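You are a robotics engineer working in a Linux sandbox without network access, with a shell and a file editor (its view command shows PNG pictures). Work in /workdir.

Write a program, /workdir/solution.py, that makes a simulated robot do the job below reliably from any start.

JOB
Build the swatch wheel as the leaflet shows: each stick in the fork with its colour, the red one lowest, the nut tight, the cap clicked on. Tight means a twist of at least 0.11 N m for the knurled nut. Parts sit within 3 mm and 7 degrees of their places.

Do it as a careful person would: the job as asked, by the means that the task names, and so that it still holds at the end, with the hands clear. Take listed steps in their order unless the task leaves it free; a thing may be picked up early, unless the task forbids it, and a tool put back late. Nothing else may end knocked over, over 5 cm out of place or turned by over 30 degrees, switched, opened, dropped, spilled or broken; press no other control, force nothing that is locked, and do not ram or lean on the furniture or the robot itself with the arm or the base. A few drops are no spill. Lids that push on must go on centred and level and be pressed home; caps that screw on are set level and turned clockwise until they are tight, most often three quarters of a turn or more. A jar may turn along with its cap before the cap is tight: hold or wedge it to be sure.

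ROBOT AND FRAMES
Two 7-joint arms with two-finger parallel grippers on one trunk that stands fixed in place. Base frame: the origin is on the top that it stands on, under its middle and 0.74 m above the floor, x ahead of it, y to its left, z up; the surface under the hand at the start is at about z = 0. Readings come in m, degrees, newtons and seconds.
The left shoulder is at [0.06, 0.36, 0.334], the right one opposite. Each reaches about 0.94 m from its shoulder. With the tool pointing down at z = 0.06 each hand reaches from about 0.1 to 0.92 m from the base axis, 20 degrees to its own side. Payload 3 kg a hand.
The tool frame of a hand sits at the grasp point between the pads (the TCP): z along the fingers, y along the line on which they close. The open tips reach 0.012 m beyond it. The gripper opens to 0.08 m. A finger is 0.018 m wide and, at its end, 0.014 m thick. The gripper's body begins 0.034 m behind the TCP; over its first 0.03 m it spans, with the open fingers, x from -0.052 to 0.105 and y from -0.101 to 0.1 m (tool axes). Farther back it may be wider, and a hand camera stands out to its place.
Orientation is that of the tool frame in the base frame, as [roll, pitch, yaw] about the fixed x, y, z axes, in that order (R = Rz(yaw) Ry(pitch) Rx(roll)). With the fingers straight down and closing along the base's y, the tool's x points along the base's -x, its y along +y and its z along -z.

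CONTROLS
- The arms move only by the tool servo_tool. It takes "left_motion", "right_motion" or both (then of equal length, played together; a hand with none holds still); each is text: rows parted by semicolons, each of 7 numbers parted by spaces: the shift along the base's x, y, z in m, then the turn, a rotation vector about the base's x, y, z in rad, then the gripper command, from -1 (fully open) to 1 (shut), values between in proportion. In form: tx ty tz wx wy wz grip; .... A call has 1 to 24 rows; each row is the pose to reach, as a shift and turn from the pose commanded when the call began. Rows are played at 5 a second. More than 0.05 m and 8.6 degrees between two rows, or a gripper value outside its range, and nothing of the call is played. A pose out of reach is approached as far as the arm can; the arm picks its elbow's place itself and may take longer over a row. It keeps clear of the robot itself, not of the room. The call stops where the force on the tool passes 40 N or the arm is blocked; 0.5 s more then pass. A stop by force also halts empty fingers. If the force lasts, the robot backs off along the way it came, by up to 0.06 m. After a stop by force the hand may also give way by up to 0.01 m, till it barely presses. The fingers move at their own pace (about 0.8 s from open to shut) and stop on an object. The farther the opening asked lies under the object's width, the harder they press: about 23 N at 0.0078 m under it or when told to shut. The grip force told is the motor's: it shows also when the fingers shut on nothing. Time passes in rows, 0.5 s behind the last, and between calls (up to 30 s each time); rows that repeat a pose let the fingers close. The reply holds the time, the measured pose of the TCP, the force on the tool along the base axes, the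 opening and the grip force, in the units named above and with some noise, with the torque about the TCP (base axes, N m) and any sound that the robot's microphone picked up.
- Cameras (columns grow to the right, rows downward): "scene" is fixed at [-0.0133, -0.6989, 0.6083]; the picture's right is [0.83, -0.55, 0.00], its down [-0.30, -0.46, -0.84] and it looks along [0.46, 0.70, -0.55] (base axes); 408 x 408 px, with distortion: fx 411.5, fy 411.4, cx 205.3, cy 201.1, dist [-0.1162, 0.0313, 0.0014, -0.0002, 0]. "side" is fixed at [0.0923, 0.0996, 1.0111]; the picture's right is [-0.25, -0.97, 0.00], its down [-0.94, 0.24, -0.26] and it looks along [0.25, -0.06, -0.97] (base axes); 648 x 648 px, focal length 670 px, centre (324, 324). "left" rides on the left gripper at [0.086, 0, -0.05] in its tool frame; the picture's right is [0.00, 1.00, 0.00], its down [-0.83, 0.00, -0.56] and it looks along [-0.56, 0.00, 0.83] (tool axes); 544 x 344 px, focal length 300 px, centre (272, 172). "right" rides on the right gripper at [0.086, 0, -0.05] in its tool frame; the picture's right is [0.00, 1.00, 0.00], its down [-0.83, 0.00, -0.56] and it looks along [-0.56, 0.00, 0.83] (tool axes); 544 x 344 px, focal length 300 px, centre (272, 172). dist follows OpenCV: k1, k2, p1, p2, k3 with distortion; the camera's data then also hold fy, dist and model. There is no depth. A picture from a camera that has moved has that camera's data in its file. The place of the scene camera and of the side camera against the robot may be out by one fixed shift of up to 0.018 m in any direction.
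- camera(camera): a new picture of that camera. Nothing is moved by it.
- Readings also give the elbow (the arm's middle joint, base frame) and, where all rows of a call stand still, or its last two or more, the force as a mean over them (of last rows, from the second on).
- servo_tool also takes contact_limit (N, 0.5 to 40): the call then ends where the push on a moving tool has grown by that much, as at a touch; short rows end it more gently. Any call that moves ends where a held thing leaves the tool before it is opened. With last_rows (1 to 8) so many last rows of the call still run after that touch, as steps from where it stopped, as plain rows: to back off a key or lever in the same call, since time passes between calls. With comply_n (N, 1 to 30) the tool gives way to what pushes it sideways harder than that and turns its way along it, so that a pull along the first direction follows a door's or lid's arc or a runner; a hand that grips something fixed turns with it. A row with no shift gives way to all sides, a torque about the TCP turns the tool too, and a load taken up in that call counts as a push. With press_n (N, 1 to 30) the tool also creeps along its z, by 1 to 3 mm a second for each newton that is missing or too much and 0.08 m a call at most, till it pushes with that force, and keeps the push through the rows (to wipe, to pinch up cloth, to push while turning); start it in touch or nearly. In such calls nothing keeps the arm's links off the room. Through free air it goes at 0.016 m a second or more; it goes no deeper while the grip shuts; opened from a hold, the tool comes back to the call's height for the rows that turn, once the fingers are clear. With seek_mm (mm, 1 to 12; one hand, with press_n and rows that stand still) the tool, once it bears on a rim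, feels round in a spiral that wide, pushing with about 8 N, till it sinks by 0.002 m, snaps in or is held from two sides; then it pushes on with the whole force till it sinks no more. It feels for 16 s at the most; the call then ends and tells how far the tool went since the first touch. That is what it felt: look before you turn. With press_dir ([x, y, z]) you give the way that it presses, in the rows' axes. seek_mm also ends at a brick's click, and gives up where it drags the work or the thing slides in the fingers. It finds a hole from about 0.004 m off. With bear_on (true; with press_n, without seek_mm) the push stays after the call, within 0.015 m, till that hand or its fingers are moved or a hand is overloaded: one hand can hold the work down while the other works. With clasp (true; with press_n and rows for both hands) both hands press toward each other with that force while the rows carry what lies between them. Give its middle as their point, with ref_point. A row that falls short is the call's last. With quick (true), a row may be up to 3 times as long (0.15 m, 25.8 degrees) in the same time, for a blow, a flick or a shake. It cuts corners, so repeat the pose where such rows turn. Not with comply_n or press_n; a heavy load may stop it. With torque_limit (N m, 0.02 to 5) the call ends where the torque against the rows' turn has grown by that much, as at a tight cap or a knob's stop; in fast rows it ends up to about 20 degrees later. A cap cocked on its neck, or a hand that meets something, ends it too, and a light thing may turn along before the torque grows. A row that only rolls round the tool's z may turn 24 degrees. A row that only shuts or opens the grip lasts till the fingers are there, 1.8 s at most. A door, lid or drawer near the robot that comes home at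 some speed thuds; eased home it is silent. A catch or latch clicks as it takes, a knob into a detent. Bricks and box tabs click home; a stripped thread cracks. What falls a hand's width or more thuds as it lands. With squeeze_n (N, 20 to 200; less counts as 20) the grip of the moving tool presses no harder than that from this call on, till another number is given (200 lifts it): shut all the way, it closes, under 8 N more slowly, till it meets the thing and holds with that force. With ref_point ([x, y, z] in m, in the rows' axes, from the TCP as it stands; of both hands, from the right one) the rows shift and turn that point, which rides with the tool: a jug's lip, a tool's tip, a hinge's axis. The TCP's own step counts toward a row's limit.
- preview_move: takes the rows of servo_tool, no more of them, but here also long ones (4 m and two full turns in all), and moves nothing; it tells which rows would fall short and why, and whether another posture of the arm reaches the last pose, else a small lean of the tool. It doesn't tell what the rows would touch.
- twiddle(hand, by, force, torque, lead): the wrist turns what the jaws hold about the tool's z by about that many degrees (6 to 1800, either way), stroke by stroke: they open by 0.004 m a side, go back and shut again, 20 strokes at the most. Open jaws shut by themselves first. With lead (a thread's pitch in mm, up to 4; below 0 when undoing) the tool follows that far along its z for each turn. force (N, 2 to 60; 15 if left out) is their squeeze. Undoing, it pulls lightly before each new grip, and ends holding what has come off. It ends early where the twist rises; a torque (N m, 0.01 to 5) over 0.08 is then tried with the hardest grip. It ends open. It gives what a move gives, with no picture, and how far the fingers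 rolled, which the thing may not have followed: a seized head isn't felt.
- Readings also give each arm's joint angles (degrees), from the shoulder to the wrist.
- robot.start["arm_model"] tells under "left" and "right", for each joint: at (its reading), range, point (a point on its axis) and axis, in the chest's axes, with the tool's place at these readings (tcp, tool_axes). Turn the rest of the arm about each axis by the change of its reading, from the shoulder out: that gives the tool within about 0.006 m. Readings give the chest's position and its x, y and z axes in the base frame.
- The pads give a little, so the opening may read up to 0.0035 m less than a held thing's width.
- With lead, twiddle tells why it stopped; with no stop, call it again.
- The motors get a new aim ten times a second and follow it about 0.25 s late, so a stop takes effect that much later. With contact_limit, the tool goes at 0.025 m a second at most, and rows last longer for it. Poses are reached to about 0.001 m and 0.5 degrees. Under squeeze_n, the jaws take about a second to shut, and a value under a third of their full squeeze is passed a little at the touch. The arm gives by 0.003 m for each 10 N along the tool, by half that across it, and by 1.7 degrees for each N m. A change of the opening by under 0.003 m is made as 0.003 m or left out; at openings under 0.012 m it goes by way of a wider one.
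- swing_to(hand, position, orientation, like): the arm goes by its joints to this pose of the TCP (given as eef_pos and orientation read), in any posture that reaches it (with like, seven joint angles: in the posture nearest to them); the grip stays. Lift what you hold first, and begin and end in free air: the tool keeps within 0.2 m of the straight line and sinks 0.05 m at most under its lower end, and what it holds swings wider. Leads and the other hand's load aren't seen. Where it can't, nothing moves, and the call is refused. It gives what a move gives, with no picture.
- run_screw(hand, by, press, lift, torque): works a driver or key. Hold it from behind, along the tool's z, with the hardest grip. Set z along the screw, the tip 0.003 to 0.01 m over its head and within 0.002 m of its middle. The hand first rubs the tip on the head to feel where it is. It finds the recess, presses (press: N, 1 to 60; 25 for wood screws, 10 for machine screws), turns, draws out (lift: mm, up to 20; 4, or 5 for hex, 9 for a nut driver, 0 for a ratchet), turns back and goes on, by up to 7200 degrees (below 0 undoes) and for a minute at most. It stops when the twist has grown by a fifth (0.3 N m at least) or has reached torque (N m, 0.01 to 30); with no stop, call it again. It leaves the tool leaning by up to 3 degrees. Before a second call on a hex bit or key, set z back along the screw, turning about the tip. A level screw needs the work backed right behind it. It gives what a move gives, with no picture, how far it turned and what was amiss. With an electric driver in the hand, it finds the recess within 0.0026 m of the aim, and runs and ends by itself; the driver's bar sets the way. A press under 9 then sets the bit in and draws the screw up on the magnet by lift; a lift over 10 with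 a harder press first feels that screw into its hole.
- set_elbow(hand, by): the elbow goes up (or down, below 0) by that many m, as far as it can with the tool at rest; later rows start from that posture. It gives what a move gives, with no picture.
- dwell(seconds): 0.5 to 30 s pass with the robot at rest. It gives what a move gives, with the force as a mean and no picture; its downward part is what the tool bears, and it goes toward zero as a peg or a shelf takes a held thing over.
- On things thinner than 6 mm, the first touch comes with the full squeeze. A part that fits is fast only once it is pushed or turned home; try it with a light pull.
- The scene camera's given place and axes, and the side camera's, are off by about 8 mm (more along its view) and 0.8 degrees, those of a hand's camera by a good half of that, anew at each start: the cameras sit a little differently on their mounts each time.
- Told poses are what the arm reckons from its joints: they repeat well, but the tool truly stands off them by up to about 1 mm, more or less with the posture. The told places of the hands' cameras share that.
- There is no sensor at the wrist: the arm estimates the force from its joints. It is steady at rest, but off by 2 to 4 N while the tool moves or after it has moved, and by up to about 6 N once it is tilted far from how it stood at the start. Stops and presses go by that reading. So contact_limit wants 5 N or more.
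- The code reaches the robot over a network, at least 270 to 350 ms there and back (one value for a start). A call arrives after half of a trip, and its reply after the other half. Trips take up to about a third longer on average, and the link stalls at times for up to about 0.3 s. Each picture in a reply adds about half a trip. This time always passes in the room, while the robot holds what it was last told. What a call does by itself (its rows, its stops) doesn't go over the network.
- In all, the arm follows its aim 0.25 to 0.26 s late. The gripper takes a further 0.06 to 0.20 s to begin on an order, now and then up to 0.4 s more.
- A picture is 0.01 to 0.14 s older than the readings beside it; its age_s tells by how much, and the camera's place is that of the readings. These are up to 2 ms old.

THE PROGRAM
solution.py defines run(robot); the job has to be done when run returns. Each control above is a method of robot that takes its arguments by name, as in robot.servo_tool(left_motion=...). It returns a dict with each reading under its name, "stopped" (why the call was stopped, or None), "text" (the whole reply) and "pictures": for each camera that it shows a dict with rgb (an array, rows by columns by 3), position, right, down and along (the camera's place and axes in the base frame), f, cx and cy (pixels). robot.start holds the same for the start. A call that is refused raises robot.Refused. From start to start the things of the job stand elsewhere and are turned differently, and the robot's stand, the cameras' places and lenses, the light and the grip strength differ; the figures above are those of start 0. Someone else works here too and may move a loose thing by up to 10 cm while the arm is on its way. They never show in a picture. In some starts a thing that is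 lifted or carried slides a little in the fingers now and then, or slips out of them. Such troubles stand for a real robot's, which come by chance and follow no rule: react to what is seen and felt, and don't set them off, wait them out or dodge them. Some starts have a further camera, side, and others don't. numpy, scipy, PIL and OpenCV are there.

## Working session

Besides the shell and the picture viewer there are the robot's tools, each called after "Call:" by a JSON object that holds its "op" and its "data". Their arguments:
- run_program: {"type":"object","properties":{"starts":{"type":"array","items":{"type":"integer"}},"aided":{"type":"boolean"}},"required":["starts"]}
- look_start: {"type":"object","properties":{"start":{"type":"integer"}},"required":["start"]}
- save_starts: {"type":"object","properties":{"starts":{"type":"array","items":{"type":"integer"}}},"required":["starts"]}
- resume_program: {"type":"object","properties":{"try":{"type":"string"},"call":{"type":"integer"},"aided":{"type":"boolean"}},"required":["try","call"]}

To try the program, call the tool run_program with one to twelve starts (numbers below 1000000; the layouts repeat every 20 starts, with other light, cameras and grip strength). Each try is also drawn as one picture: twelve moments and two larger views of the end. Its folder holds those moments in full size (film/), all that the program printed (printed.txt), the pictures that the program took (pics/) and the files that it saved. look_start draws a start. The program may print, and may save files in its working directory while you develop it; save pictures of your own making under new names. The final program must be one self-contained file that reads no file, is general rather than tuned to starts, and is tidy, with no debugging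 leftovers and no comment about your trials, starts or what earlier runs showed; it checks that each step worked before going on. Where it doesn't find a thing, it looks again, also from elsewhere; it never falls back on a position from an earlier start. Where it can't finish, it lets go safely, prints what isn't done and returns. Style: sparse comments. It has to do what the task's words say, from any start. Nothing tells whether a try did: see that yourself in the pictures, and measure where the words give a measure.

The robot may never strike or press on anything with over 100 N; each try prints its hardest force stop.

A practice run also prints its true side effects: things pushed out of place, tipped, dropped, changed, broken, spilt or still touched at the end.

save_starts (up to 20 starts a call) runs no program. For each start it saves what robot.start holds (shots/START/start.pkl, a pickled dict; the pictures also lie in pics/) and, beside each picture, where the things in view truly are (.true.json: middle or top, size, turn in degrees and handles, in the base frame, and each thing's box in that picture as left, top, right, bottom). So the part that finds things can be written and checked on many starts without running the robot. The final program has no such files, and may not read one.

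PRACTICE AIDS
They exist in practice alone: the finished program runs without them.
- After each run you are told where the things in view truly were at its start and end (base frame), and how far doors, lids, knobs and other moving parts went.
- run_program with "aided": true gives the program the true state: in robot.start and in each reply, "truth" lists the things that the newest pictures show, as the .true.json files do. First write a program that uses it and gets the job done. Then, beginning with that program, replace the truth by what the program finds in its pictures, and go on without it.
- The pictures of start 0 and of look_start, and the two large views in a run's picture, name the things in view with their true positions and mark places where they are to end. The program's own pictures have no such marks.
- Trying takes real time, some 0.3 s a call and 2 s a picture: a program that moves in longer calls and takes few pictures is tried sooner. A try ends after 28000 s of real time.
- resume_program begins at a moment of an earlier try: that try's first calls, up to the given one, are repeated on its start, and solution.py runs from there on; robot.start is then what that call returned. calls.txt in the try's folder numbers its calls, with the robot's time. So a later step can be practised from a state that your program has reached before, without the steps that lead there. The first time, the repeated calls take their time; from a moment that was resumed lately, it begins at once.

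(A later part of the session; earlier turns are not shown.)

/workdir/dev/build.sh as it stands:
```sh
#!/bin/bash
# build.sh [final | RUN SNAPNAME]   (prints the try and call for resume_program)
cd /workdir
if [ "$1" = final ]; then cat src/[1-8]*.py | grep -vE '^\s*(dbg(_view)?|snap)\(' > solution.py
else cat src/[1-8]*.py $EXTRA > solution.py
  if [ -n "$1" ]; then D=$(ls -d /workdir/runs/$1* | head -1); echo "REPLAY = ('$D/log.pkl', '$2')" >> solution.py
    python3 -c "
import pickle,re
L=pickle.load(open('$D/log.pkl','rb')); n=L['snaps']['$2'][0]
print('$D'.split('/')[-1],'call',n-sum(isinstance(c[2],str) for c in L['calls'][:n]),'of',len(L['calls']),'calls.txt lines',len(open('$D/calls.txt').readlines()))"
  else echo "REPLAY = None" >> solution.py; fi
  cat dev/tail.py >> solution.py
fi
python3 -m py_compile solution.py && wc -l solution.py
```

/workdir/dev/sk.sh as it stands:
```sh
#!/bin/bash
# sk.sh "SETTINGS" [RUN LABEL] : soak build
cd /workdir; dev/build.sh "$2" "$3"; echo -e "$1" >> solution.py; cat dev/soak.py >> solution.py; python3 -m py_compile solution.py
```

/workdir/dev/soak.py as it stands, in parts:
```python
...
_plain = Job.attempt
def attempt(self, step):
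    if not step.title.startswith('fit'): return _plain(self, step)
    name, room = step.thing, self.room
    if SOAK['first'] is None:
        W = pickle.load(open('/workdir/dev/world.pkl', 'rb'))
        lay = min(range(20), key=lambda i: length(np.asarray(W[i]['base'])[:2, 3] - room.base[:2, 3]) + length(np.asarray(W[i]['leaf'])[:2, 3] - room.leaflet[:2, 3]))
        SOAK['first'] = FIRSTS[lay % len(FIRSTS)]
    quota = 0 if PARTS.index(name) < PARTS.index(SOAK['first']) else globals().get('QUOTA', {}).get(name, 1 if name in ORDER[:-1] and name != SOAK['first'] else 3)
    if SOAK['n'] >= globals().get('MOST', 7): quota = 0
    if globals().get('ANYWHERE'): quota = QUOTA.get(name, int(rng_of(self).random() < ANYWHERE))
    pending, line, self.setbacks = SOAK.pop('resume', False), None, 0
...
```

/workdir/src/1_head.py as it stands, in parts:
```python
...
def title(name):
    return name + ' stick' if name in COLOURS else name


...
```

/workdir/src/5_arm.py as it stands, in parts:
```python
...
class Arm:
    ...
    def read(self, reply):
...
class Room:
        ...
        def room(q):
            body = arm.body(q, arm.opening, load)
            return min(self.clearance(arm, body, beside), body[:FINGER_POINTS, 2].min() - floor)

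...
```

```bash
cd /workdir; cat src/6_look.py
```

```text
VANTAGES = [(0.33, 0.33, 30), (0.30, 0.05, 30), (0.22, 0.22, 40), (0.42, 0.36, 22), (0.25, 0.42, 36), (0.42, 0.1, 22)]
CALIBRATION_VIEWS = [(0, 29, 0.36, 0), (0, 29, 0.2, 0.04), (-20, 0, 0.18, 0), (-90, 10, 0.19, 0), (-170, 0, 0.18, 0),
                     (-190, 20, 0.22, -0.04), (-190, 20, 0.38, 0.08)]
SURE = 0.52  # the share of its outline by which a stray thing counts as found


class Lookout:
    """Finds things with the hands' cameras and notes their places in the room."""

    def __init__(self, room):
        self.room, self.arms = room, room.arms
        self.doubted = set()  # what has to be looked at again before its pose is used
        self.misses = []  # things, and the places where a close look did not find them

    def view_from(self, arm, eye, yaw, lean):
        """A list with the view from there, or an empty one if the arm cannot get there."""
        T = turn('z', yaw) @ pointing_down(lean)
        try:
            self.room.go(arm, shift(*(eye - apply(T, arm.mount[:3, 3]))) @ T)
        except Trouble:
            dbg('view left out')
            return []
        arm.move(opening=None if arm.holds else 0.08)
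        return [arm.look()]

    def overviews(self, vantages=VANTAGES):
        for (x, y, lean), arm in itertools.product(vantages, self.arms):
            yield from self.view_from(arm, np.array([x, y * arm.outward, 0.5]), 0, lean)

    def views_of(self, point, height, count, best_lean=28):
        """Views of a point from several sides, from about this height."""
        options, sides = [], []
        for arm, yaw, lean in itertools.product(self.arms, range(0, 360, 45), (28, 10, 45)):
            T = turn('z', yaw) @ pointing_down(lean)
            axis = (T @ arm.mount)[:3, 2]
            eye = point + axis * (height - point[2]) / axis[2]
            found = self.room.reach(arm, [shift(*(eye - apply(T, arm.mount[:3, 3]))) @ T], 0.08)
            if found and found[1] < 3 and not self.hidden(point, eye):
                cost = found[1] + abs(lean - best_lean) / 30 + 0.3 * (arm is not self.room.last)
                options.append((cost, arm, eye, yaw, lean))
        for cost, arm, eye, yaw, lean in sorted(options, key=lambda o: o[0]):
            if len(sides) < count and (cost < 2 or not sides) and all(abs(wrap(yaw - side)) > 60 for side in sides):
                for view in self.view_from(arm, eye, yaw, lean):
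                    sides.append(yaw)
                    yield view

    def hidden(self, point, eye):
        room, line = self.room, np.linspace(point, eye, 60)
        return (room.robot_gap(room.last, np.c_[line, np.zeros(60)]).min() < -0.025 or
                (room.leaflet is not None and room.leaflet_gap(line).min() < 0.008))

    def survey(self):
        room = self.room
        for arm in self.arms:
            if arm.aim[2, 3] < 0.39:
                arm.move(shift(-0.03, 0, 0.39 - arm.aim[2, 3]) @ arm.aim)
        views, more = [], self.overviews()
        for view in more:
            if not any(v.arm is view.arm for v in views):
                cast = np.median(view.rgb.reshape(-1, 3), 0) / TABLE_TINT
                view.arm.gains = (cast.mean() / cast).astype(np.float32)
            views.append(view)
            bases = [b for b in map(find_base, views[::-1]) if b is not None] if len(views) >= 4 else []
            if bases:
                break
        else:
            raise Trouble('the base is nowhere to be seen')
        room.base = placed((*bases[0][:2, 3], 0), yaw_of(bases[0]))
        room.leaflet = find_leaflet(views, room.base)
        near = [view for arm in self.arms[::-1] for view in self.calibrate(arm, views)]
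        room.leaflet, room.base_place = find_leaflet(views, room.base), room.base[:3, 3].copy()
        dbg('leaflet', room.leaflet[:3, 3], yaw_of(room.leaflet))
        self.take_stock(views, near, more)

    def take_stock(self, views, near, more):
        """Finds the sticks and the parts in the overviews, with more of them while any is missing."""
        def add(new):
            sightings.extend((length(v.eye - T[:3, 3]), T, colour) for v in new for T, colour in find_sticks(v))
            return self.name_sticks(sightings)

        sightings = []
        far = add(views)
        self.name_parts(views + near)
        while len(self.room.loose) < len(PARTS):
            view = next(more, None)
            if view is None:
                break
            views.append(view)
            far = add([view])
            self.name_parts(views + near)
        for _ in range(3):
            if len(far):
                far = add(self.views_of(far[length(far - far[0]) < 0.21].mean(0), 0.28, 1))
        dbg('found', len(far), *['%s %s' % (c, (T[:3, 3] * 1e3).round()) for c, T in self.room.loose.items()])

    def calibrate(self, arm, far_views):
        """Works out where the camera truly sits on the hand, from views of the base. Gives the new ones."""
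        told = arm.mount

        def misses(x):
            rows = [x[:3] / 0.01, x[3:6] / 0.015, x[8:9] / 0.0002]
            for tool, base in seen:
                error = inv(placed(x[6:9], x[9])) @ tool @ nudged(told, x) @ base
                far = length(base[:3, 3]) ** 2
                rows += [error[:3, 3] / (0.0003 + far * np.array([0.003, 0.003, 0.008])),
                         rotvec(error) / (0.015, 0.015, 0.003)]
            return np.concatenate(rows)

        def close_views():
            for yaw, lean, height, aside in CALIBRATION_VIEWS:
                behind = height * np.tan(np.radians(29 - lean))
                eye = apply(placed(self.room.base[:3, 3], yaw * arm.outward), (-behind, aside * arm.outward, height))
                for view in self.view_from(arm, eye, yaw * arm.outward, lean):
                    taken.append(view)
                    yield view

        def adjust():
            fit = least_squares(misses, np.r_[np.zeros(6), self.room.base[:3, 3], yaw_of(self.room.base)],
                                loss='soft_l1', x_scale=[0.001] * 9 + [0.1])
            arm.mount, self.room.base = nudged(told, fit.x), placed((*fit.x[6:8], 0), fit.x[9])
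            dbg('calibration', arm.side, fit.x[:9] * 1e3, abs(fit.fun[7:]).reshape(-1, 6).max(1)) if len(seen) > 5 else 0
            return abs(fit.fun[7:]).reshape(-1, 6).max(1)

        for attempt in range(3):
            seen, taken, arm.mount = [], [], told
            for view in itertools.chain([v for v in far_views if v.arm is arm], close_views()):
                base = find_base(view)
                if base is None and seen:
                    base, share = find_base_near(view, self.room.base, loose=True)
                    base = base if share > 0.7 else None
                if base is not None:
                    seen.append((view.tool, inv(view.camera) @ base))
                    adjust()
            for _ in range(min(attempt + 2, len(seen) - 4)):
                errors = adjust()
                if errors.max() < 8:
                    arm.finger_margin = 6
                    return taken
                del seen[errors.argmax()]
            far_views = []
            self.seek_base()
        raise Trouble('the %s camera could not be calibrated' % arm.side)

    def seek_base(self):
        room = self.room
        for view in self.overviews(VANTAGES[1:] + VANTAGES[:1]):
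            base = find_base(view)
            if base is None and room.stack:
                base, share = find_base_near(view, room.base, room.seats, reach=0.105)
                base = base if share > 0.7 else None
            if base is not None:
                room.base = placed((*base[:2, 3], 0), yaw_of(base))
                self.doubted.discard('base')
                return
        raise Trouble('the base is nowhere to be seen')

    def name_sticks(self, sightings):
        """Gives each stick in the racks the colour that fits it best. Tells which were seen from afar only."""
        room, groups = self.room, []
        for distance, stick, colour in sorted(sightings, key=lambda s: s[0]):
            middle = apply(stick, STICK_MIDDLE)
            same = [group for group in groups if length(apply(group[1], STICK_MIDDLE) - middle) < 0.014]
            if same:
                np.minimum(same[0][2], colour_gaps(colour), out=same[0][2])
            elif not self.behind_leaflet(stick[:3, 3]):
                groups.append((distance, stick, np.minimum(colour_gaps(colour), 0.6)))
        groups = [group for group in groups
                  if any(0.02 < apart(group[1], T) < 0.07 and group[1][:3, 0] @ T[:3, 0] > 0.99 for _, T, _ in groups)]
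        room.racks = [stick for _, stick, _ in groups]
        room.loose = {name: T for name, T in room.loose.items() if name in PROFILES}
        gaps = np.reshape([group[2] for group in groups], (-1, len(ORDER)))
        room.loose.update({ORDER[j]: room.racks[i] for i, j in zip(*linear_sum_assignment(gaps)) if gaps[i, j] < 0.45})
        return np.array([apply(stick, STICK_MIDDLE) for distance, stick, _ in groups if distance > 0.36])

    def behind_leaflet(self, point):
        if self.room.leaflet is None:
            return False
        x, y, _ = apply(inv(self.room.leaflet), point)
        return x > -0.005 and abs(y) < LEAFLET_W / 2 + 0.005

    def beside_robot(self, P):
        stands = np.min([length(P[..., :2] - arm.shoulder[:2]) for arm in self.arms], 0)
        return (length(P[..., :2]) > 0.05) & (stands > 0.088)

    def on_bare_top(self, view, point):
        room, line = self.room, np.linspace(point, view.eye, 120)
        low = line - (0, 0, 0.006)
        gap = np.min([room.wheel_gap(line), room.sticks_gap(low, room.loose_sticks()) - 0.002, room.racks_gap(low)])
        return gap > 0.003 and -0.05 < point[0] < 0.72 and self.beside_robot(point) and not self.hidden(point, view.eye)

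    def parts_in(self, views, kinds):
        """For each kind, where such a part may lie on the bare top: (quality, pose), the likeliest first."""
        found = [f for view in views for f in find_parts(view, partial(self.on_bare_top, view))]
        others = [middle_of(kind, T) for kind, T in self.room.loose.items() if kind in PROFILES and kind not in kinds]
        parts = {kind: [] for kind in kinds}
        for kind, ranked in parts.items():
            same = [(quality, T, middle_of(kind, T)) for quality, T, k in found if k == kind and quality > 0.45]
            votes = [quality + sum(q ** 2 for q, _, Q in same if length(P - Q) < 0.01) for quality, _, P in same]
            taken = list(others)
            for quality, T, P in (same[i] for i in np.argsort(votes)[::-1]):
                if all(length(P - Q) > 0.014 for Q in taken):
                    ranked.append((quality, T))
                    taken.append(P)
        return parts

    def name_parts(self, views, kinds=tuple(PROFILES)):
        for kind, ranked in self.parts_in(views, kinds).items():
            if ranked:
                self.note(kind, ranked[0][1])

    def note(self, name, T, astray=False):
        self.room.loose[name] = T
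        self.room.astray.discard(name)
        self.doubted.discard(name)
        if astray:
            self.room.astray.add(name)
        elif name == 'cap' or (name in PROFILES and not is_upright(T)):
            self.doubted.add(name)

    def places(self):
        """Points wherever a thing may have come to lie."""
        low = np.mgrid[-0.04:0.75:0.003, -0.64:0.64:0.003, 0.001:0.025:0.003].reshape(3, -1).T
        high = np.mgrid[-0.17:0.17:0.003, -0.17:0.17:0.003, 0.025:0.085:0.003].reshape(3, -1).T
        return np.vstack([low[self.beside_robot(low)], high + self.room.base[:3, 3]])

    def likeliest(self, name, views, places):
        scene, screens = self.room.scene(name), self.room.screens()
        clues = [Clues(view, name, scene, screens) for view in views]
        return improve(clues, name, guesses(clues, name, places))

    def has_colour(self, colour, views, stick):
        k, tints = ORDER.index(colour), [tip_colour(view, stick) for view in views]
        gaps = [colour_gaps(tint) for tint in tints if tint is not None]
        dbg('colour', np.array([(g[k], g[self.room.stack:].min()) for g in gaps]).ravel())
        return not gaps or any(g[k] < min(0.45, g[self.room.stack:].min() + 0.05) for g in gaps)

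    def near_views(self, point, views):
        return list(self.views_of(point, 0.16, 3, 10)) + [view for view in views if length(view.eye - point) < 0.35]

    def spot_on_top(self, name, views):
        """Looks for a part on the bare top, and at doubtful ones from near by. Yields (share met, pose)."""
        for quality, T in self.parts_in(views, [name])[name][:3] if name in PROFILES else []:
            dbg('blob', name, middle_of(name, T) * 1e3, quality)
            if self.room.is_by_wheel(name, T):
                yield min(quality, SURE), T
            elif quality > 0.62:
                yield quality, T
            elif near := self.near_views(middle_of(name, T), views):
                dbg('checked', settle(near, name, T)[1])
                yield settle(near, name, T)[::-1]

    def spot(self, name, views):
        """Looks for a thing in any pose and on any ground, and then at it from near by. Yields (share met, pose)."""
        room, places = self.room, self.places()
        for view in [v for v in views if length(v.project(room.base[:3, 3]) - v.centre) < 80 and v.eye[2] < 0.3][:1]:
            self.sight_base(view)
        for _ in range(3):
            guess, score = self.likeliest(name, views, places)
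            middle = middle_of(name, guess)
            dbg('guess', name, middle * 1e3, score)
            if score < 25:
                return
            near, tried = self.near_views(middle, views), apply(guess, points_of(name))
            if len(near) > 1:
                guess, score = self.likeliest(name, near, places[length(places - middle) < 0.07])
                T, share = settle(near, name, guess)
                dbg('spot', name, (inv(room.base) @ T)[:3, 3] * 1e3, T[:3, 0], T[:3, 2], score, share)
                if score > 50 and (name in PROFILES or self.has_colour(name, near, T)):
                    yield share, T
            for point in np.vstack([tried, apply(guess, points_of(name))]):
                places = places[length(places - point) > 0.012]

    def search(self, name, point=None):
        """Looks for a thing round a point, then all over. A poor match counts only where there is no other."""
        room, best = self.room, (0.34, None)
        room.loose.pop(name, None)
        rounds = [self.overviews(VANTAGES[i:i + 2]) for i in range(0, len(VANTAGES), 2)]
        for views in filter(None, map(list, ([] if point is None else [self.views_of(point, 0.25, 4, 10)]) + rounds)):
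            for share, T in itertools.chain(self.spot_on_top(name, views), self.spot(name, views)):
                share -= 0.15 * sum(thing == name and length(middle_of(name, T) - P) < 0.015 for thing, P in self.misses)
                best = max(best, (share, T), key=lambda b: b[0])
                if best[0] > SURE:
                    break
            if best[0] > SURE:
                break
        if best[1] is None:
            raise Trouble('the %s is nowhere to be seen' % title(name))
        plain = plainly_resting(name, best[1])
        self.note(name, best[1] if plain is None else plain, plain is None or room.is_by_wheel(name, best[1]))

    def examine(self, kind):
        """Settles how a part rests, from close views of several sides."""
        views = list(self.views_of(middle_of(kind, self.room.loose[kind]), 0.14, 3))
        self.name_parts(views, [kind])
        point, level = middle_of(kind, self.room.loose[kind]), footing(kind, self.room.loose[kind])[2, 3]
        stances = stances_of(kind, point, level * (level > 0.003))
        guesses = [T for view in views for _, T in locate_part(view, kind, stances)]
        fits = [[locate_part(view, kind, [T])[0] for view in views] for T in guesses]
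        best = max(fits, key=lambda each: sum(q + upright_bonus(kind, T) for q, T in each), default=[(0, None)])
        quality, T = max(best, key=lambda f: f[0])
        dbg('examine', kind, T is None or (T[:3, 3] * 1e3, T[:3, 2]), np.array([np.mean([q for q, _ in f]) for f in fits]))
        if quality < 0.35:
            raise self.missing(kind)
        self.room.loose[kind] = T
        self.doubted.discard(kind)

    def sight_base(self, view, sticks=()):
        """The base as this picture shows it, behind the placed sticks and these."""
        room = self.room
        sticks = room.seats + [inv(room.base) @ T for T in sticks]
        spread, yaw = (0.003, 0.003, 0.001, 0.03, 0.03, 0.12), yaw_of(room.base)
        base, share = fit_outline([view], partial(base_outline, sticks=sticks), room.base, spread, (5, 3, 2, 1.5))
        if share < 0.75:
            moved, moved_share = find_base_near(view, room.base, sticks)
            dbg('base moved?', share, moved_share)
            if moved_share > share + 0.12:
                base, share, yaw = moved, moved_share, yaw_of(moved)
        dbg('base', base[:3, 3] * 1e3, np.degrees(rotvec(inv(room.base) @ base)), share)
        if share < 0.5:
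            self.doubted.add('base')
            raise Trouble('the base is not where it was')
        room.base = placed((*base[:2, 3], 0), yaw)
        return base

    def sight(self, view, name, reach):
        """Checks that a loose thing is within reach of where it was, and refines its pose."""
        guess = self.room.loose[name]
        if name in COLOURS:
            T, share = fit_outline([view], stick_outline, guess, (0.003, 0.003, 0.0005, 0.2, 0.2, 2), (8, 5, 3, 2, 1.5))
            dbg('stick', name, (inv(guess) @ T)[:3, 3] * 1e3, share, tip_colour(view, T))
        else:
            share, T = locate_part(view, name, [guess], reach)[0]
            dbg('part', name, T[:3, 3] * 1e3, (T - guess)[:3, 3] * 1e3, share)
        if share < (0.45 if name in COLOURS else 0.35):
            raise self.missing(name)
        self.room.loose[name] = T

    def missing(self, name):
        self.misses.append((name, middle_of(name, self.room.loose[name])))
        return Trouble('the %s is not where it was' % title(name))

    def check_colour(self, view, colour):
        room, tint = self.room, tip_colour(view, self.room.loose[colour])
        if tint is not None and room.loose[colour][2, 3] > RACK_LEVEL / 2:
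            gaps = dict(zip(ORDER[room.stack:], colour_gaps(tint)[room.stack:]))
            seen = min(gaps, key=gaps.get)
            if gaps[colour] > gaps[seen] + 0.1:
                room.loose[seen] = room.loose.pop(colour)
                raise Trouble('the stick that was taken for %s is %s' % (colour, seen))

    def height_on_pin(self, kind, view):
        height, share = part_on_pin(view, kind, self.sight_base(view))
        dbg('on pin', kind, height * 1e3, share)
        return height if share > 0.45 and height > HOME_LEVEL[kind] - 0.003 else None

    def sticks_out(self):
        """Those of the placed sticks that no view shows in their forks."""
        room, out = self.room, range(self.room.stack)
        views = self.views_of(room.base[:3, 3] + (0, 0, 0.04), 0.24, 3, 10)
        while out and (view := next(views, None)):
            base = self.sight_base(view)
            dbg('forks', np.array([fork_scores(view, k, base, 0.04)[0] for k in out]))
            out = [k for k in out if fork_scores(view, k, base, 0.04)[0] < 0.45]
        return [ORDER[k] for k in out]

    def ring_is_down(self, view, doubt):
        """Whether the held stick's ring has come down with the hand, rather than being held up by the pin."""
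        stick, pivot = view.tool @ view.arm.held, inv(view.arm.held)[0, 3]
        changes = grid(np.r_[-2:4, 10:30], np.arange(-3, 4) * 0.001)
        poses = [stick @ shift(pivot) @ turn('y', angle) @ shift(slide - pivot) for angle, slide in changes]
        outline = ring_outline(view.eye_in(stick))
        scores = outline_scores(view, outline[length(outline[:, :2]) > 0.004], poses)
        dbg('tipped', changes[scores.argmax()] * (1, 1e3), scores[changes[:, 0] < 4].max(), scores[changes[:, 0] > 4].max())
        return scores[changes[:, 0] < 4].max() > scores.max() - doubt

    def sight_held(self, view):
        """Updates the pose of what the hand holds, as it may have slid or tipped. Gives the share met."""
        arm = view.arm
        name, guess = arm.holds, view.tool @ arm.held
        if name in COLOURS:
            outline_from, pads = ring_outline, apply(arm.held, (inv(arm.held)[0, 3], 0, 0))
            firm, free = (0.0003, 0.001, 0.0002, 0.5, 0.3, 1), (0.003, 0.001, 0.002, 1, 3, 1)
            slides = grid(np.arange(-20, 21) * 0.001, (-0.002, 0, 0.002), np.arange(-24, 25, 1.5))
        else:
            outline_from, pads = partial(part_outline, name), middle_of(name, arm.held)
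            firm, free = (0.0003, 0.0005, 0.0002, 0.1, 0.2, 0.01), (0.002, 0.0005, 0.002, 0.3, 5, 0.01)
            slides = grid(np.arange(-14, 15) * 0.0006, np.arange(-3, 8) * 0.001, np.arange(-24, 25, 6))
        outline = outline_from(view.eye_in(guess))
        outline = outline[view.colours(apply(guess, outline[:, :3]))[1]]
        poses = [view.tool @ shift(*(pads + (x, 0, z))) @ turn('y', a) @ shift(*-pads) @ arm.held for x, z, a in slides]
        scores = outline_scores(view, outline, poses) - 0.05 * length(slides / (0.02, 0.008, 24))
        kept, kept_share = fit_outline([view], outline_from, guess, firm)
        moved, moved_share = fit_outline([view], outline_from, poses[scores.argmax()], free)
        before, after = (view.project(apply(T, outline[:, :3])) for T in (guess, moved))
        pixels = abs(after - before)[:, 1].mean()
        slid = moved_share > max(0.55, kept_share + (-0.05 if pixels > 2.5 else 0.18))
        dbg('held', name, *[v for U, s in ((kept, kept_share), (moved, moved_share)) for v in ((inv(guess) @ U)[:3, 3] * 1e3, np.degrees(rotvec(inv(guess) @ U)), s)], pixels, 'SLID' * int(slid))
        T, share = (moved, moved_share) if slid else (kept, kept_share)
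        if share > 0.35:
            arm.held = inv(view.tool) @ T
        return share
```

```bash
cd /workdir; cp -r src dev/src_v14a; python3 - <<'E'
p='dev/soak.py'; s=open(p).read()
s=s.replace("""def attempt(self, step):
    if not step.title.startswith('fit')""","""def attempt(self, step):
    if self.room.base_place is None and self.room.base is not None: self.room.base_place = self.room.base[:3, 3].copy()
    if not step.title.startswith('fit')""")
open(p,'w').write(s)
E
dev/sk.sh "AGAIN=0" 066_start328 "drop12 cap"
```

```text
066_start328 call 1713 of 1897 calls.txt lines 1897
2586 solution.py
```

Call:
{"op": "resume_program", "data": {"try": "066_start328", "call": 1713, "aided": true}}

```text
start 328: the program ran to its end; ended at 4205 s after 178 calls; force stops 0; side effects: none; picture: runs/069_start328/film.png
truly, at the start (base frame, m): hub collar middle [0.171, 0.263, 0.006], turned -121.0 degrees; red display stick middle [0.336, 0.183, 0.018], turned 14.0 degrees; orange display stick middle [0.441, -0.264, 0.018], turned 29.0 degrees; yellow display stick middle [0.314, 0.276, 0.018], turned 14.0 degrees; green display stick middle [0.352, 0.121, 0.018], turned 14.0 degrees; teal display stick middle [0.473, -0.32, 0.018], turned 29.0 degrees; blue display stick middle [0.329, 0.214, 0.018], turned 14.0 degrees; purple display stick middle [0.426, -0.236, 0.018], turned 29.0 degrees; pink display stick middle [0.504, -0.376, 0.018], turned 29.0 degrees; white display stick middle [0.344, 0.152, 0.018], turned 14.0 degrees; beige display stick middle [0.457, -0.292, 0.018], turned 29.0 degrees; brown display stick middle [0.321, 0.245, 0.018], turned 14.0 degrees; grey display stick middle [0.359, 0.09, 0.018], turned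 14.0 degrees; black display stick middle [0.488, -0.348, 0.018], turned 29.0 degrees; hub washer middle [0.455, 0.395, 0.004], turned -67.0 degrees; knurled nut middle [0.12, -0.241, 0.006], turned 142.0 degrees
truly, at the end (base frame, m): hub collar middle [0.371, -0.048, 0.018], turned 112.0 degrees; red display stick middle [0.316, -0.049, 0.026], turned -180.0 degrees; orange display stick middle [0.322, -0.022, 0.028], turned 153.0 degrees; yellow display stick middle [0.338, -0.002, 0.03], turned 125.0 degrees; green display stick middle [0.365, 0.007, 0.032], turned 97.0 degrees; teal display stick middle [0.391, 0.004, 0.034], turned 69.0 degrees; blue display stick middle [0.413, -0.011, 0.037], turned 41.0 degrees; purple display stick middle [0.425, -0.034, 0.039], turned 14.0 degrees; pink display stick middle [0.425, -0.061, 0.041], turned -14.0 degrees; white display stick middle [0.413, -0.084, 0.043], turned -40.0 degrees; beige display stick middle [0.391, -0.1, 0.045], turned -69.0 degrees; brown display stick middle [0.365, -0.103, 0.047], turned -96.0 degrees; grey display stick middle [0.34, -0.094, 0.049], turned -124.0 degrees; black display stick middle [0.323, -0.074, 0.051], turned -152.0 degrees; hub washer middle [0.372, -0.048, 0.053], turned 177.0 degrees; knurled nut middle [0.371, -0.048, 0.065], turned 112.0 degrees
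D12 cap [?] S [?] OK
y", line 2562, in attempt
    snap(self, label(step)); return _attempt(self, step)
                                    ~~~~~~~~^^^^^^^^^^^^
  File "solution.py", line 2474, in attempt
    step.action()
    ~~~~~~~~~~~^^
  File "solution.py", line 2271, in check_forks
    out = self.lookout.sticks_out()
  File "solution.py", line 2709, in sticks_out
    if 'fake' not in SOAK and room.stack > 9: SOAK['fake'] = SOAK['rng'].random() < globals().get('FAKE', 0)
                                                             ^^^^^^^^^^^^^^^^^^
AttributeError: 'NoneType' object has no attribute 'random'

calls 1891 views 423 cpu 59
```

```bash
cd /workdir; sed -i "s/SOAK\['fake'\] = SOAK\['rng'\].random()/SOAK['fake'] = rng_of(self.room.arms[0]).random()/" dev/soak.py; grep -vE '^\[[0-9]+\] (view |route|colour)' runs/069_start328/dbg.txt | sed -E 's/ q \[[^]]*\]//; s/  +/ /g' | grep -vE '^\[[0-9]+\] [lr] .* w 0.07[0-9]+ F' | cut -c1-170 | head -150
```

```text
[1713] l [535.3 430.5 248.4] w 0.08 F [0. 0. 0.] 
[1713] r [647.9 -75.4 304.1] w 0.08 F [0. 0. 0.] 
[1714] l [367.5 -51.3 126.1] w 0.0 F [ 0.7 0.3 -0.5] 
[1715] l [367.5 -51.3 126. ] w 0.0099 F [ 0.6 0.3 -0.8] 
[1716] l [370.8 -50. 132. ] w 0.0099 F [ 1.5 -1.8 0.1] 
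[1717] l [370.6 -49.9 131.8] w 0.08 F [ 1. -2. -0.1] 
[1718] base [370.01 -48.98 -0.16] [-0. -0. 0.07] 0.9402
[1718] on pin cap 80.5352 0.1871
[1719] l [369.4 -48.5 131.5] w 0.08 F [ 0.4 -0.8 1. ] 
[1720] l [369.5 -48.4 131.4] w 0.08 F [ 0.2 -0.7 0.9] 
[1721] base [370.03 -49.14 -0.41] [0. 0. 0.06] 0.8941
[1721] on pin cap 81.4453 0.268
[1722] l [338.1 -22.7 182. ] w 0.08 F [ 1.6 -1.3 -0.7] 
[1723] l [338.1 -22.7 181.9] w 0.08 F [ 1.5 -1.4 -0.8] 
[1725] l [396.8 -80.1 181.6] w 0.08 F [-0.4 -1.2 0. ] 
[1726] l [396.7 -80.2 181.6] w 0.08 F [-0.1 -0.9 0.5] 
[1728] l [396.4 -22.3 182.2] w 0.08 F [ 0.7 -1.2 0.4] 
[1729] l [396.3 -22.4 182.1] w 0.08 F [ 0.7 -1.1 0.2] 
[1731] l [339.3 -80.4 181.7] w 0.08 F [-0.4 -0.5 0.1] 
[1732] l [339.2 -80.4 181.6] w 0.08 F [-0.7 -0.3 0. ] 
[1733] base [369.93 -49. -0.36] [-0. -0. 0.03] 0.8788
[1733] guess cap [ 284.01 -103.43 8.36] 174.8963
[1734] l [ 286.9 -107.2 92. ] w 0.08 F [ 1.6 1.2 -0.9] 
[1735] l [ 287. -107.1 92.2] w 0.08 F [ 1.8 1.2 -0.9] 
[1737] l [ 290.3 -109.7 120.4] w 0.08 F [ 0.7 -0.6 -1.6] 
[1738] l [ 280.9 -100. 92.8] w 0.08 F [ 0.6 -1.9 0. ] 
[1739] l [281.2 -99.9 92.1] w 0.08 F [ 0.5 -2. -0.7] 
[1741] l [278.1 -96.7 119.8] w 0.08 F [ 0.9 -1.3 -0.6] 
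[1742] l [ 280.8 -106.6 91.9] w 0.08 F [ 1.2 -1.6 -0.1] 
[1743] l [ 280.7 -106.6 92. ] w 0.08 F [ 1. -1.8 -0.1] 
[1744] spot cap [93.07 49.82 8.22] [-0.03 0.03 -1. ] [ 0.83 -0.56 -0.05] 178.4379 0.8365
[1744] TRUTH [?]
[1745] l [ 277.9 -109.2 120. ] w 0.08 F [ 0.4 -1.3 -0.7] 
[1746] l [370. -49.5 123.9] w 0.08 F [ 1.3 -1.1 -0.3] 
[1747] l [370. -49.5 123.7] w 0.033 F [ 1.3 -1. -0.2] 
[1748] base [369.78 -48.91 -0.09] [0. 0. 0.08] 1.0
[1749] l [370.1 -49.5 110. ] w 0.033 F [0.7 0. 0.4] 
[1750] l [369.4 -49.4 74.9] w 0.033 F [0.8 0. 0.6] 
[1751] l [369.5 -49.1 75. ] w 0.0234 F [1.2 1.4 0.1] 
[1752] l [399.1 -26.9 75. ] w 0.0234 F [-3.5 -4.1 0.3] 
[1753] l [399.1 -27. 74.9] w 0.0314 F [ 1.2 -1.4 0.4] 
[1754] l [401.7 -25. 125. ] w 0.0314 F [-0.5 -1. -0.5] 
[1755] base [399.55 -27.24 -0.19] [0. 0. 0.2] 0.9907
[1756] l [257.8 -78.6 182.5] w 0.0314 F [ 1. 0.6 -0.2] 
[1757] l [258.2 -78.5 182.2] w 0.08 F [ 0.8 0.7 -0.3] 
[1759] l [ 312.1 -130.5 181.6] w 0.08 F [-0.6 -1.9 1.3] 
[1760] l [ 312. -130.4 181.6] w 0.08 F [-0.8 -1.8 1.5] 
[1762] l [311.8 -77.7 182.2] w 0.08 F [ 0.3 -1.7 -0.6] 
[1763] l [311.8 -77.7 182.1] w 0.08 F [ 0.1 -1.9 -1. ] 
[1765] l [ 259.1 -131.6 181.7] w 0.08 F [1. 0.6 0.5] 
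[1766] l [ 259.1 -131.7 181.8] w 0.08 F [0.9 0.5 0.6] 
[1767] blob cap [ 284.9 -104.61 7.63] 0.8695
[1767] TRUTH [?]
[1768] l [ 275.1 -113.6 71.9] w 0.08 F [ 0.8 -2.1 -0.4] 
[1769] l [ 275.1 -113.6 72. ] w 0.08 F [ 1.1 -2. -0.2] 
[1771] l [ 269.6 -118.7 120.1] w 0.08 F [ 0.6 -1.3 -1.1] 
[1772] l [512.5 163.9 450.4] w 0.08 F [ 0.3 -1.3 -0.6] 
[1773] l [279.7 419.6 700.3] w 0.08 F [0.3 0.2 0.2] 
[1774] r [ 499.1 -256.4 396.2] w 0.08 F [-0.5 -1.1 -1.7] 
[1775] r [257.4 -78.3 62.3] w 0.08 F [-1.5 -0.3 0.6] 
[1776] r [257.8 -78. 62.6] w 0.08 F [-1.5 1. 1.1] 
[1778] r [239.6 -61.2 120.3] w 0.08 F [-1.3 0.4 -0.9] 
[1779] r [295.5 -94.6 82. ] w 0.08 F [-3.2 1.4 -1.4] 
[1780] r [295.3 -94.3 82.2] w 0.08 F [-3.2 1.4 -1.5] 
[1781] examine cap (array([277.11, -99.04, 7.74]), array([ 0.8, -0.6, -0. ])) [0.79 0.45 0.47 0.79 0.46 0.42 0.79 0.55 0.39]
[1781] PLAN cap left 1.48 lean 15 [ 0. 0. 15.92] False [ 73.06 18.98 -3.62 127.8 -19.53 40.84 -51.54] [ 64.67 20.91 3.82 124.67 19.07 41.71 53.22]
[1782] r [298.8 -90.4 120.3] w 0.08 F [-2.1 -0.3 -1.8] 
[1783] r [ 468.7 -236.5 417.6] w 0.08 F [-2.3 0.4 -1.1] 
[1784] r [ 279.9 -419.2 699.5] w 0.08 F [-0.1 0.1 0. ] 
[1785] l [511.4 163.4 450.3] w 0.08 F [-0.1 -0.7 -1.1] 
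[1786] l [ 267.6 -120.7 116.4] w 0.08 F [ 0. -1.5 -1.6] 
[1787] l [ 267.9 -120.6 116.3] w 0.0358 F [ 0.1 -1.5 -1.5] 
[1788] part cap [276.91 -99.55 7.72] [-0.2 -0.5 -0.02] 0.759
[1789] l [ 281.4 -108.3 40.8] w 0.0358 F [ 0.9 -1.5 0.9] 
[1790] part cap [276.72 -99.69 7.71] [-0.2 -0.14 -0.01] 0.5191
[1791] l [ 285.2 -103.7 16.3] w 0.0358 F [ 1. -2.1 -0.3] 
[1792] l [ 285.1 -103.7 16.4] w 0.0195 F [ 1. -2.1 -0.2] 
[1793] l [ 285.6 -104.9 35.6] w 0.0195 F [-0.1 -0.6 -1.6] 
[1794] l [ 273. -119.1 115.5] w 0.0195 F [ 2.1 -1.9 -0.7] 
[1795] l [ 233.8 -151.5 116.3] w 0.0195 F [1.3 1.4 0.5] 
[1796] l [ 233.8 -151.3 116. ] w 0.0195 F [1.3 1.5 0.5] 
[1797] l [ 213.6 -151.9 31.7] w 0.0195 F [ 0.7 1.3 -1.2] 
[1798] l [ 210.5 -151.8 16. ] w 0.0195 F [1.1 1.3 0.5] 
[1799] l [ 210.4 -151.7 15.9] w 0.0333 F [1.7 0.8 0.5] 
[1800] l [ 234.2 -151.9 116.1] w 0.0333 F [ 0.8 0.6 -1.4] 
[1801] l [ 245.3 -152.5 52.3] w 0.0333 F [1.6 2. 0.7] 
[1807] r [ 452.6 -215.5 378.5] w 0.08 F [ 0.1 -0.1 -0.9] 
[1808] r [ 210.4 -114.1 63. ] w 0.08 F [-0.6 0.9 -1.6] 
[1809] r [ 210.7 -114. 63.1] w 0.08 F [-0.5 0.8 -1.6] 
[1810] examine cap (array([ 207.09, -160.99, 7.58]), array([ 0.02, 1. , -0. ])) [0.77 0.55 0.56 0.78 0.56 0.44]
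[1810] PLAN cap right 0.14 lean -22 [ 2. 0. 16.5] False [ 61.88 -7.12 0.92 163.16 -13.39 44.69 -194.83] [ 58.93 35.46 1.82 101.37 10.67 89.99 11.24]
[1811] r [210.4 -89.7 120. ] w 0.08 F [-0.3 0.5 -1.4] 
[1812] r [ 207.7 -116. 116.2] w 0.08 F [-0.1 1.2 0. ] 
[1813] r [ 207.7 -116. 116.2] w 0.0298 F [-0.2 1.2 -0.1] 
[1814] part cap [ 207.2 -161.66 7.66] [ 0.11 -0.66 0.08] 0.8531
[1815] r [ 206.9 -141.4 42.2] w 0.0298 F [-1.8 -0.4 0.4] 
[1816] part cap [ 207.13 -162.38 8.04] [-0.07 -0.73 0.38] 0.7127
[1817] r [ 207.1 -150.8 17.6] w 0.0298 F [-0.9 2. 0.2] 
[1818] r [ 207.1 -150.8 17.6] w 0.0147 F [-0.8 2. 0.1] 
[1819] r [ 207.3 -151. 36.8] w 0.0147 F [-0.3 1.8 -1.1] 
[1820] r [ 208.3 -124. 116.9] w 0.0147 F [-3.8 1. -2.2] 
[1821] r [263.4 83.4 117.2] w 0.0147 F [-0.3 0.4 -1.6] 
[1822] r [263.3 83.2 117.2] w 0.0147 F [-0.4 0.4 -1.7] 
[1823] r [223. 42.1 32. ] w 0.0147 F [ 0. 1.5 -0.9] 
[1824] r [216. 35.9 17.1] w 0.0147 F [-0.1 1.1 -0.2] 
[1825] r [216.1 36. 17.1] w 0.0288 F [-0.1 1. -0.1] 
[1826] r [263.7 83. 117.1] w 0.0288 F [-0.7 0.9 -1.7] 
[1827] r [239.7 59.8 62.5] w 0.0288 F [ 0.1 2.3 -0.1] 
[1843] examine cap (array([215.86, 31.87, 0.21]), array([-0., -0., 1.])) [0.81 0.5 0.49 0.81 0.5 0.43 0.81 0.39 0.41]
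[1843] PLAN cap right 0.0 lean 0 [ 0. 0. 14.] False [ 68.33 4.54 -0. 152.4 -0. 23.05 68.34] [ 44.43 9.65 -0. 142.39 -0. 27.96 44.44]
[1846] r [216. 31.4 114.6] w 0.0294 F [-3. 0.4 -0.4] 
[1847] part cap [215.51 31.48 0.33] [-0.35 -0.39 0.12] 0.881
[1848] r [215.9 31.1 39.6] w 0.0294 F [-2.9 0.5 0.2] 
[1849] part cap [215.33 31.76 0.27] [-0.17 0.28 -0.06] 0.8782
[1850] r [215.8 31.3 14.5] w 0.0294 F [-2.2 1.2 0.3] 
[1851] r [215.8 31.3 14.5] w 0.015 F [-2.2 1.2 0.3] 
[1852] r [215.9 31.7 34.4] w 0.015 F [-2.1 0. -2.2] 
[1853] r [215.1 30.9 115.1] w 0.015 F [-2.2 -1.4 -1. ] 
[1854] r [399.7 -27.5 123.8] w 0.015 F [-3.8 0.3 0. ] 
[1855] r [399.7 -27.5 124.3] w 0.015 F [-3.3 1.2 0.2] 
[1856] base [399.22 -26.95 -0.15] [0. 0. 0.13] 0.9872
[1856] held cap [-0.01 0.01 -0. ] [-0. 0. -0.] 1.0 [-0.14 0.01 -0.01] [-0. 0.96 0. ] 1.0 0.0289 
[1857] r [399.8 -27.4 98.9] w 0.015 F [-1.5 0. -0.3] 
[1858] held cap [-0.03 0.04 -0.02] [-0. -0. -0.] 0.8667 [-0.04 0.04 -0.03] [ 0. 0.12 -0. ] 0.8667 0.1304 
[1859] r [400. -27.4 95.6] w 0.015 F [-1.8 -0.8 0.7] 
[1860] r [400.1 -27.4 92. ] w 0.015 F [-2.3 -1.1 1.3] stopped in row 6 (right hand): the force on the tool changed by as much as was asked; the commanded pose now lies on
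[1860] entry [ 0.37 -0.4 77.91]
[1861] r [399.2 -27. 124.8] w 0.015 F [-1.7 0.2 -0.7] 
[1862] base [399.37 -26.97 0.08] [0. 0. 0.15] 0.9907
[1862] held cap [ 0.03 -0.03 0.02] [ 0. 0. -0.] 1.0 [-0.1 -0.02 0.02] [ 0. 0.86 -0. ] 1.0 0.1305 
[1863] r [399.1 -26.9 98.3] w 0.015 F [-0.6 -0.7 1.9] 
[1864] held cap [-0.05 0.01 -0.03] [ 0. -0.01 -0. ] 1.0 [ 0.04 0.01 -0.03] [ 0. -0.59 -0. ] 1.0 0.2008 
[1865] r [399.1 -26.9 95.8] w 0.015 F [-1.9 -0.7 2. ] 
[1866] r [399.2 -27. 88.8] w 0.015 F [-2.8 0.2 0.7] 
[1866] entry [-0.69 -0. 74.47]
[1867] r [399.2 -26.7 88.1] w 0.015 F [-2.8 0.3 1.2] stopped in row 2 (right hand): the force on the tool changed by as much as was asked; the commanded pose now lies on 
[1867] down [-0.69 0.3 73.77]
[1868] r [399.2 -26.7 88. ] w 0.023 F [-2.9 0.3 0.9] 
[1869] r [398.8 -27.1 124.9] w 0.023 F [-1.4 0. 0.1] 
[1870] base [399.49 -27.03 -0.01] [0. 0. 0.14] 0.9737
[1870] on pin cap 73.9963 0.925
[1870] SOAK D12 cap [?] S [?] OK
[1870] ==== STEP press
[1871] r [399.7 -27.5 124.7] w 0.023 F [-2.3 -0.1 -0.3] 
[1872] r [399.6 -27.4 124.7] w 0.023 F [-2.3 -0.1 -0.3] 
[1873] base [399.14 -27.07 -0.18] [ 0. -0. 0.13] 0.9603
[1873] on pin cap 74.1218 0.9125
[1874] r [399.3 -27.4 110.3] w 0.0 F [-2.7 -1.4 1. ] 
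[1875] r [399.3 -27.2 106. ] w 0.0 F [-1.5 0. 0.7] stopped in row 2 (right hand): the force on the tool changed by as much as was asked; the commanded pose now lies on th
[1876] r [399.9 -26.7 104.8] w 0.0 F [-3.3 0.2 1.9] stopped in row 12 (right hand): the force on the tool changed by as much as was asked; the commanded pose now lies on 
```

View /workdir/runs/069_start328/film.png

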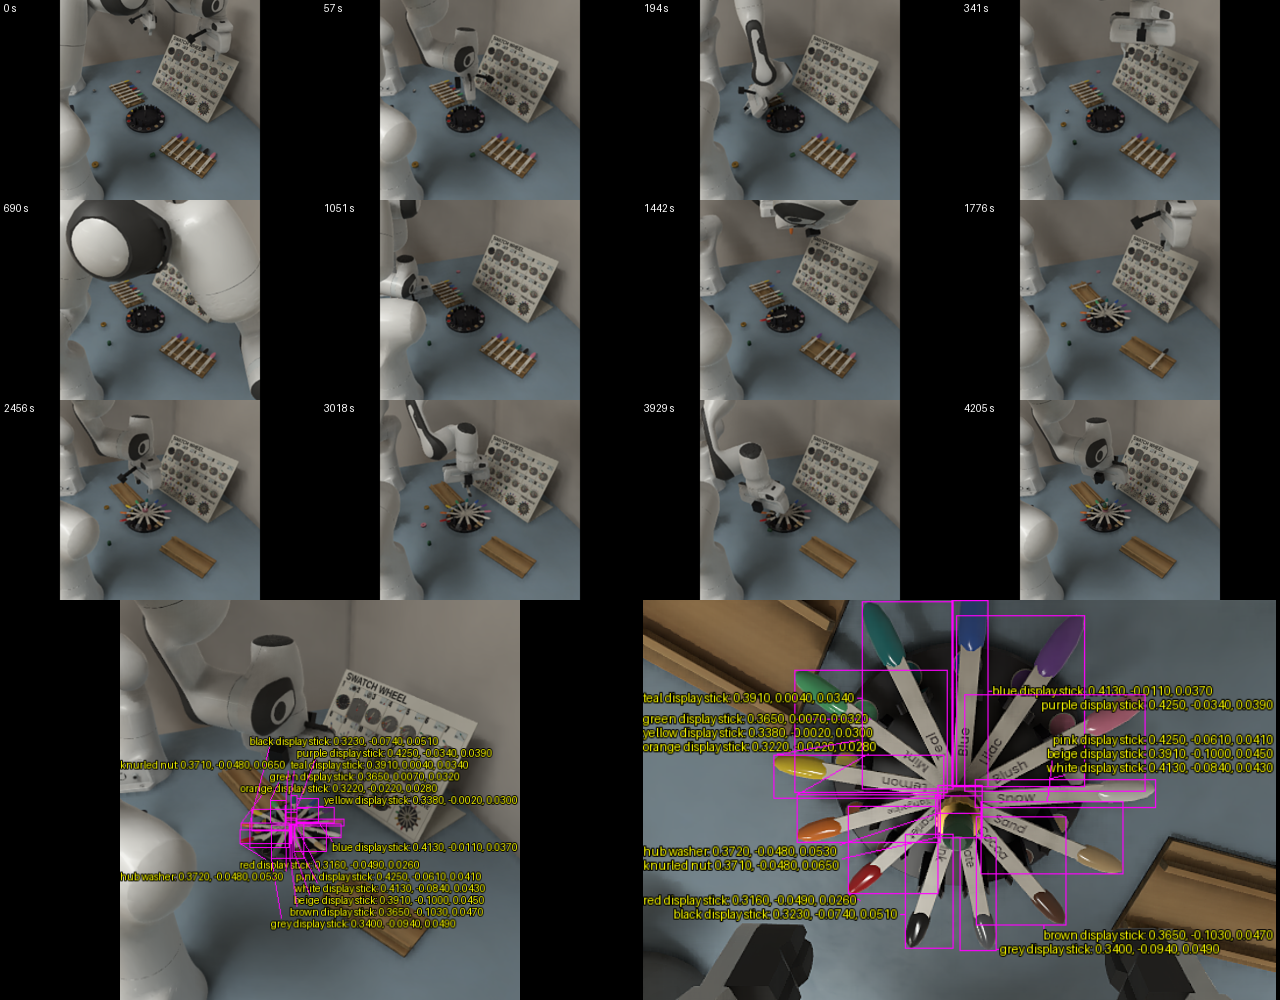

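```bash
cd /workdir; grep -vE '^\[[0-9]+\] (view |route|colour)' runs/069_start328/dbg.txt | sed -E 's/ q \[[^]]*\]//; s/  +/ /g' | cut -c1-140 | tail -24; dev/sk.sh "AGAIN=0; TRIES=10; QUOTA=dict(washer=0,nut=0,cap=0,black=0); MOST=0" 066_start326 "drop10 washer"
```

```text
[1883] r [399.4 -27.1 75.5] w 0.033 F [-2.5 -0.4 1.5] 
[1884] r [399.4 -27.1 75.6] w 0.0234 F [-2.2 -0.4 1.6] 
[1885] r [371.1 -48.1 75.5] w 0.0234 F [ 4.1 5.2 -0.7] 
[1886] r [371.1 -48.1 75.5] w 0.0314 F [ 0. 1.5 -0.7] 
[1887] r [369.7 -49.7 125.6] w 0.0314 F [-2.1 -0.4 -2.7] 
[1888] base [371.27 -47.84 -0.03] [-0. 0. 0.19] 0.9559
[1888] ==== STEP forks
[1889] r [383. -37.7 182.8] w 0.0314 F [-2.2 0.2 0. ] 
[1890] r [383. -37.7 182.8] w 0.08 F [-2.2 0.2 0.1] 
[1891] base [370.84 -47.63 0.04] [-0. -0. 0.2] 0.7915
[1891] forks [0.99 1. 1. 0.96 0.94 0.79 0.94 0.96 0.85 0.96 0.97 0.83 0.96]
[1891] >> y", line 2562, in attempt
 snap(self, label(step)); return _attempt(self, step)
 ~~~~~~~~^^^^^^^^^^^^
 File "solution.py", line 2474, in attempt
 step.action()
 ~~~~~~~~~~~^^
 File "solution.py", line 2271, in check_forks
 out = self.lookout.sticks_out()
 File "solution.py", line 2709, in sticks_out
 if 'fake' not in SOAK and room.stack > 9: SOAK['fake'] = SOAK['rng'].random() < globals().get('FAKE', 0)
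 ^^^^^^^^^^^^^^^^^^
AttributeError: 'NoneType' object has no attribute 'random'

066_start326 call 1610 of 1800 calls.txt lines 1800
2586 solution.py
```

Call:
{"op": "resume_program", "data": {"try": "066_start326", "call": 1610, "aided": true}}

```text
start 326: the program ran to its end; ended at 10605 s after 2742 calls; force stops 0; side effects: none; picture: runs/070_start326/film.png
truly, at the start (base frame, m): hub collar middle [0.249, 0.167, 0.006], turned -23.0 degrees; red display stick middle [0.379, 0.124, 0.018], turned -3.0 degrees; orange display stick middle [0.434, -0.329, 0.018], turned -7.0 degrees; yellow display stick middle [0.384, 0.22, 0.018], turned -3.0 degrees; green display stick middle [0.375, 0.06, 0.018], turned -3.0 degrees; teal display stick middle [0.426, -0.392, 0.018], turned -7.0 degrees; blue display stick middle [0.381, 0.156, 0.018], turned -3.0 degrees; purple display stick middle [0.438, -0.297, 0.018], turned -7.0 degrees; pink display stick middle [0.418, -0.456, 0.018], turned -7.0 degrees; white display stick middle [0.377, 0.092, 0.018], turned -3.0 degrees; beige display stick middle [0.43, -0.36, 0.018], turned -7.0 degrees; brown display stick middle [0.382, 0.188, 0.018], turned -3.0 degrees; grey display stick middle [0.373, 0.028, 0.018], turned -3.0 degrees; black display stick middle [0.422, -0.424, 0.018], turned -7.0 degrees; hub washer middle [0.482, 0.081, 0.004], turned 11.0 degrees; knurled nut middle [0.51, -0.184, 0.006], turned 100.0 degrees
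truly, at the end (base frame, m): hub collar middle [0.37, -0.149, 0.018], turned -155.0 degrees; red display stick middle [0.314, -0.149, 0.026], turned -180.0 degrees; orange display stick middle [0.321, -0.124, 0.028], turned 153.0 degrees; yellow display stick middle [0.339, -0.103, 0.031], turned 125.0 degrees; green display stick middle [0.363, -0.094, 0.033], turned 97.0 degrees; teal display stick middle [0.39, -0.097, 0.035], turned 69.0 degrees; blue display stick middle [0.412, -0.113, 0.037], turned 41.0 degrees; purple display stick middle [0.424, -0.136, 0.039], turned 14.0 degrees; pink display stick middle [0.424, -0.163, 0.041], turned -14.0 degrees; white display stick middle [0.412, -0.185, 0.044], turned -41.0 degrees; beige display stick middle [0.39, -0.201, 0.046], turned -69.0 degrees; brown display stick middle [0.363, -0.204, 0.048], turned -97.0 degrees; grey display stick middle [0.339, -0.194, 0.051], turned -125.0 degrees; black display stick middle [0.322, -0.175, 0.053], turned -152.0 degrees; hub washer middle [0.33, -0.16, 0.025], turned -51.0 degrees; knurled nut middle [0.209, -0.031, 0.006], turned 158.0 degrees
Setback: the black stick has to go on again
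Setback unreach
Setback unreach
Setback: the black stick has to go on again
Setback unreach
Setback unreach
Setback: the black stick has to go on again
Setback unreach
Setback unreach
Setback: the black stick has to go on again
Setback unreach
Setback unreach
Setback: the black stick has to go on again
Setback unreach
Setback unreach
Setback: the black stick has to go on again
Setback unreach
Setback miss
Setback touch
Setback touch
Setback touch
Setback touch
Setback miss
Setback touch
Setback touch
Setback miss
Not done: fit the washer, fit the nut, tighten the nut, fit the cap, click the cap on, see all sticks in their forks.
calls 4352 views 1031 cpu 3030
```

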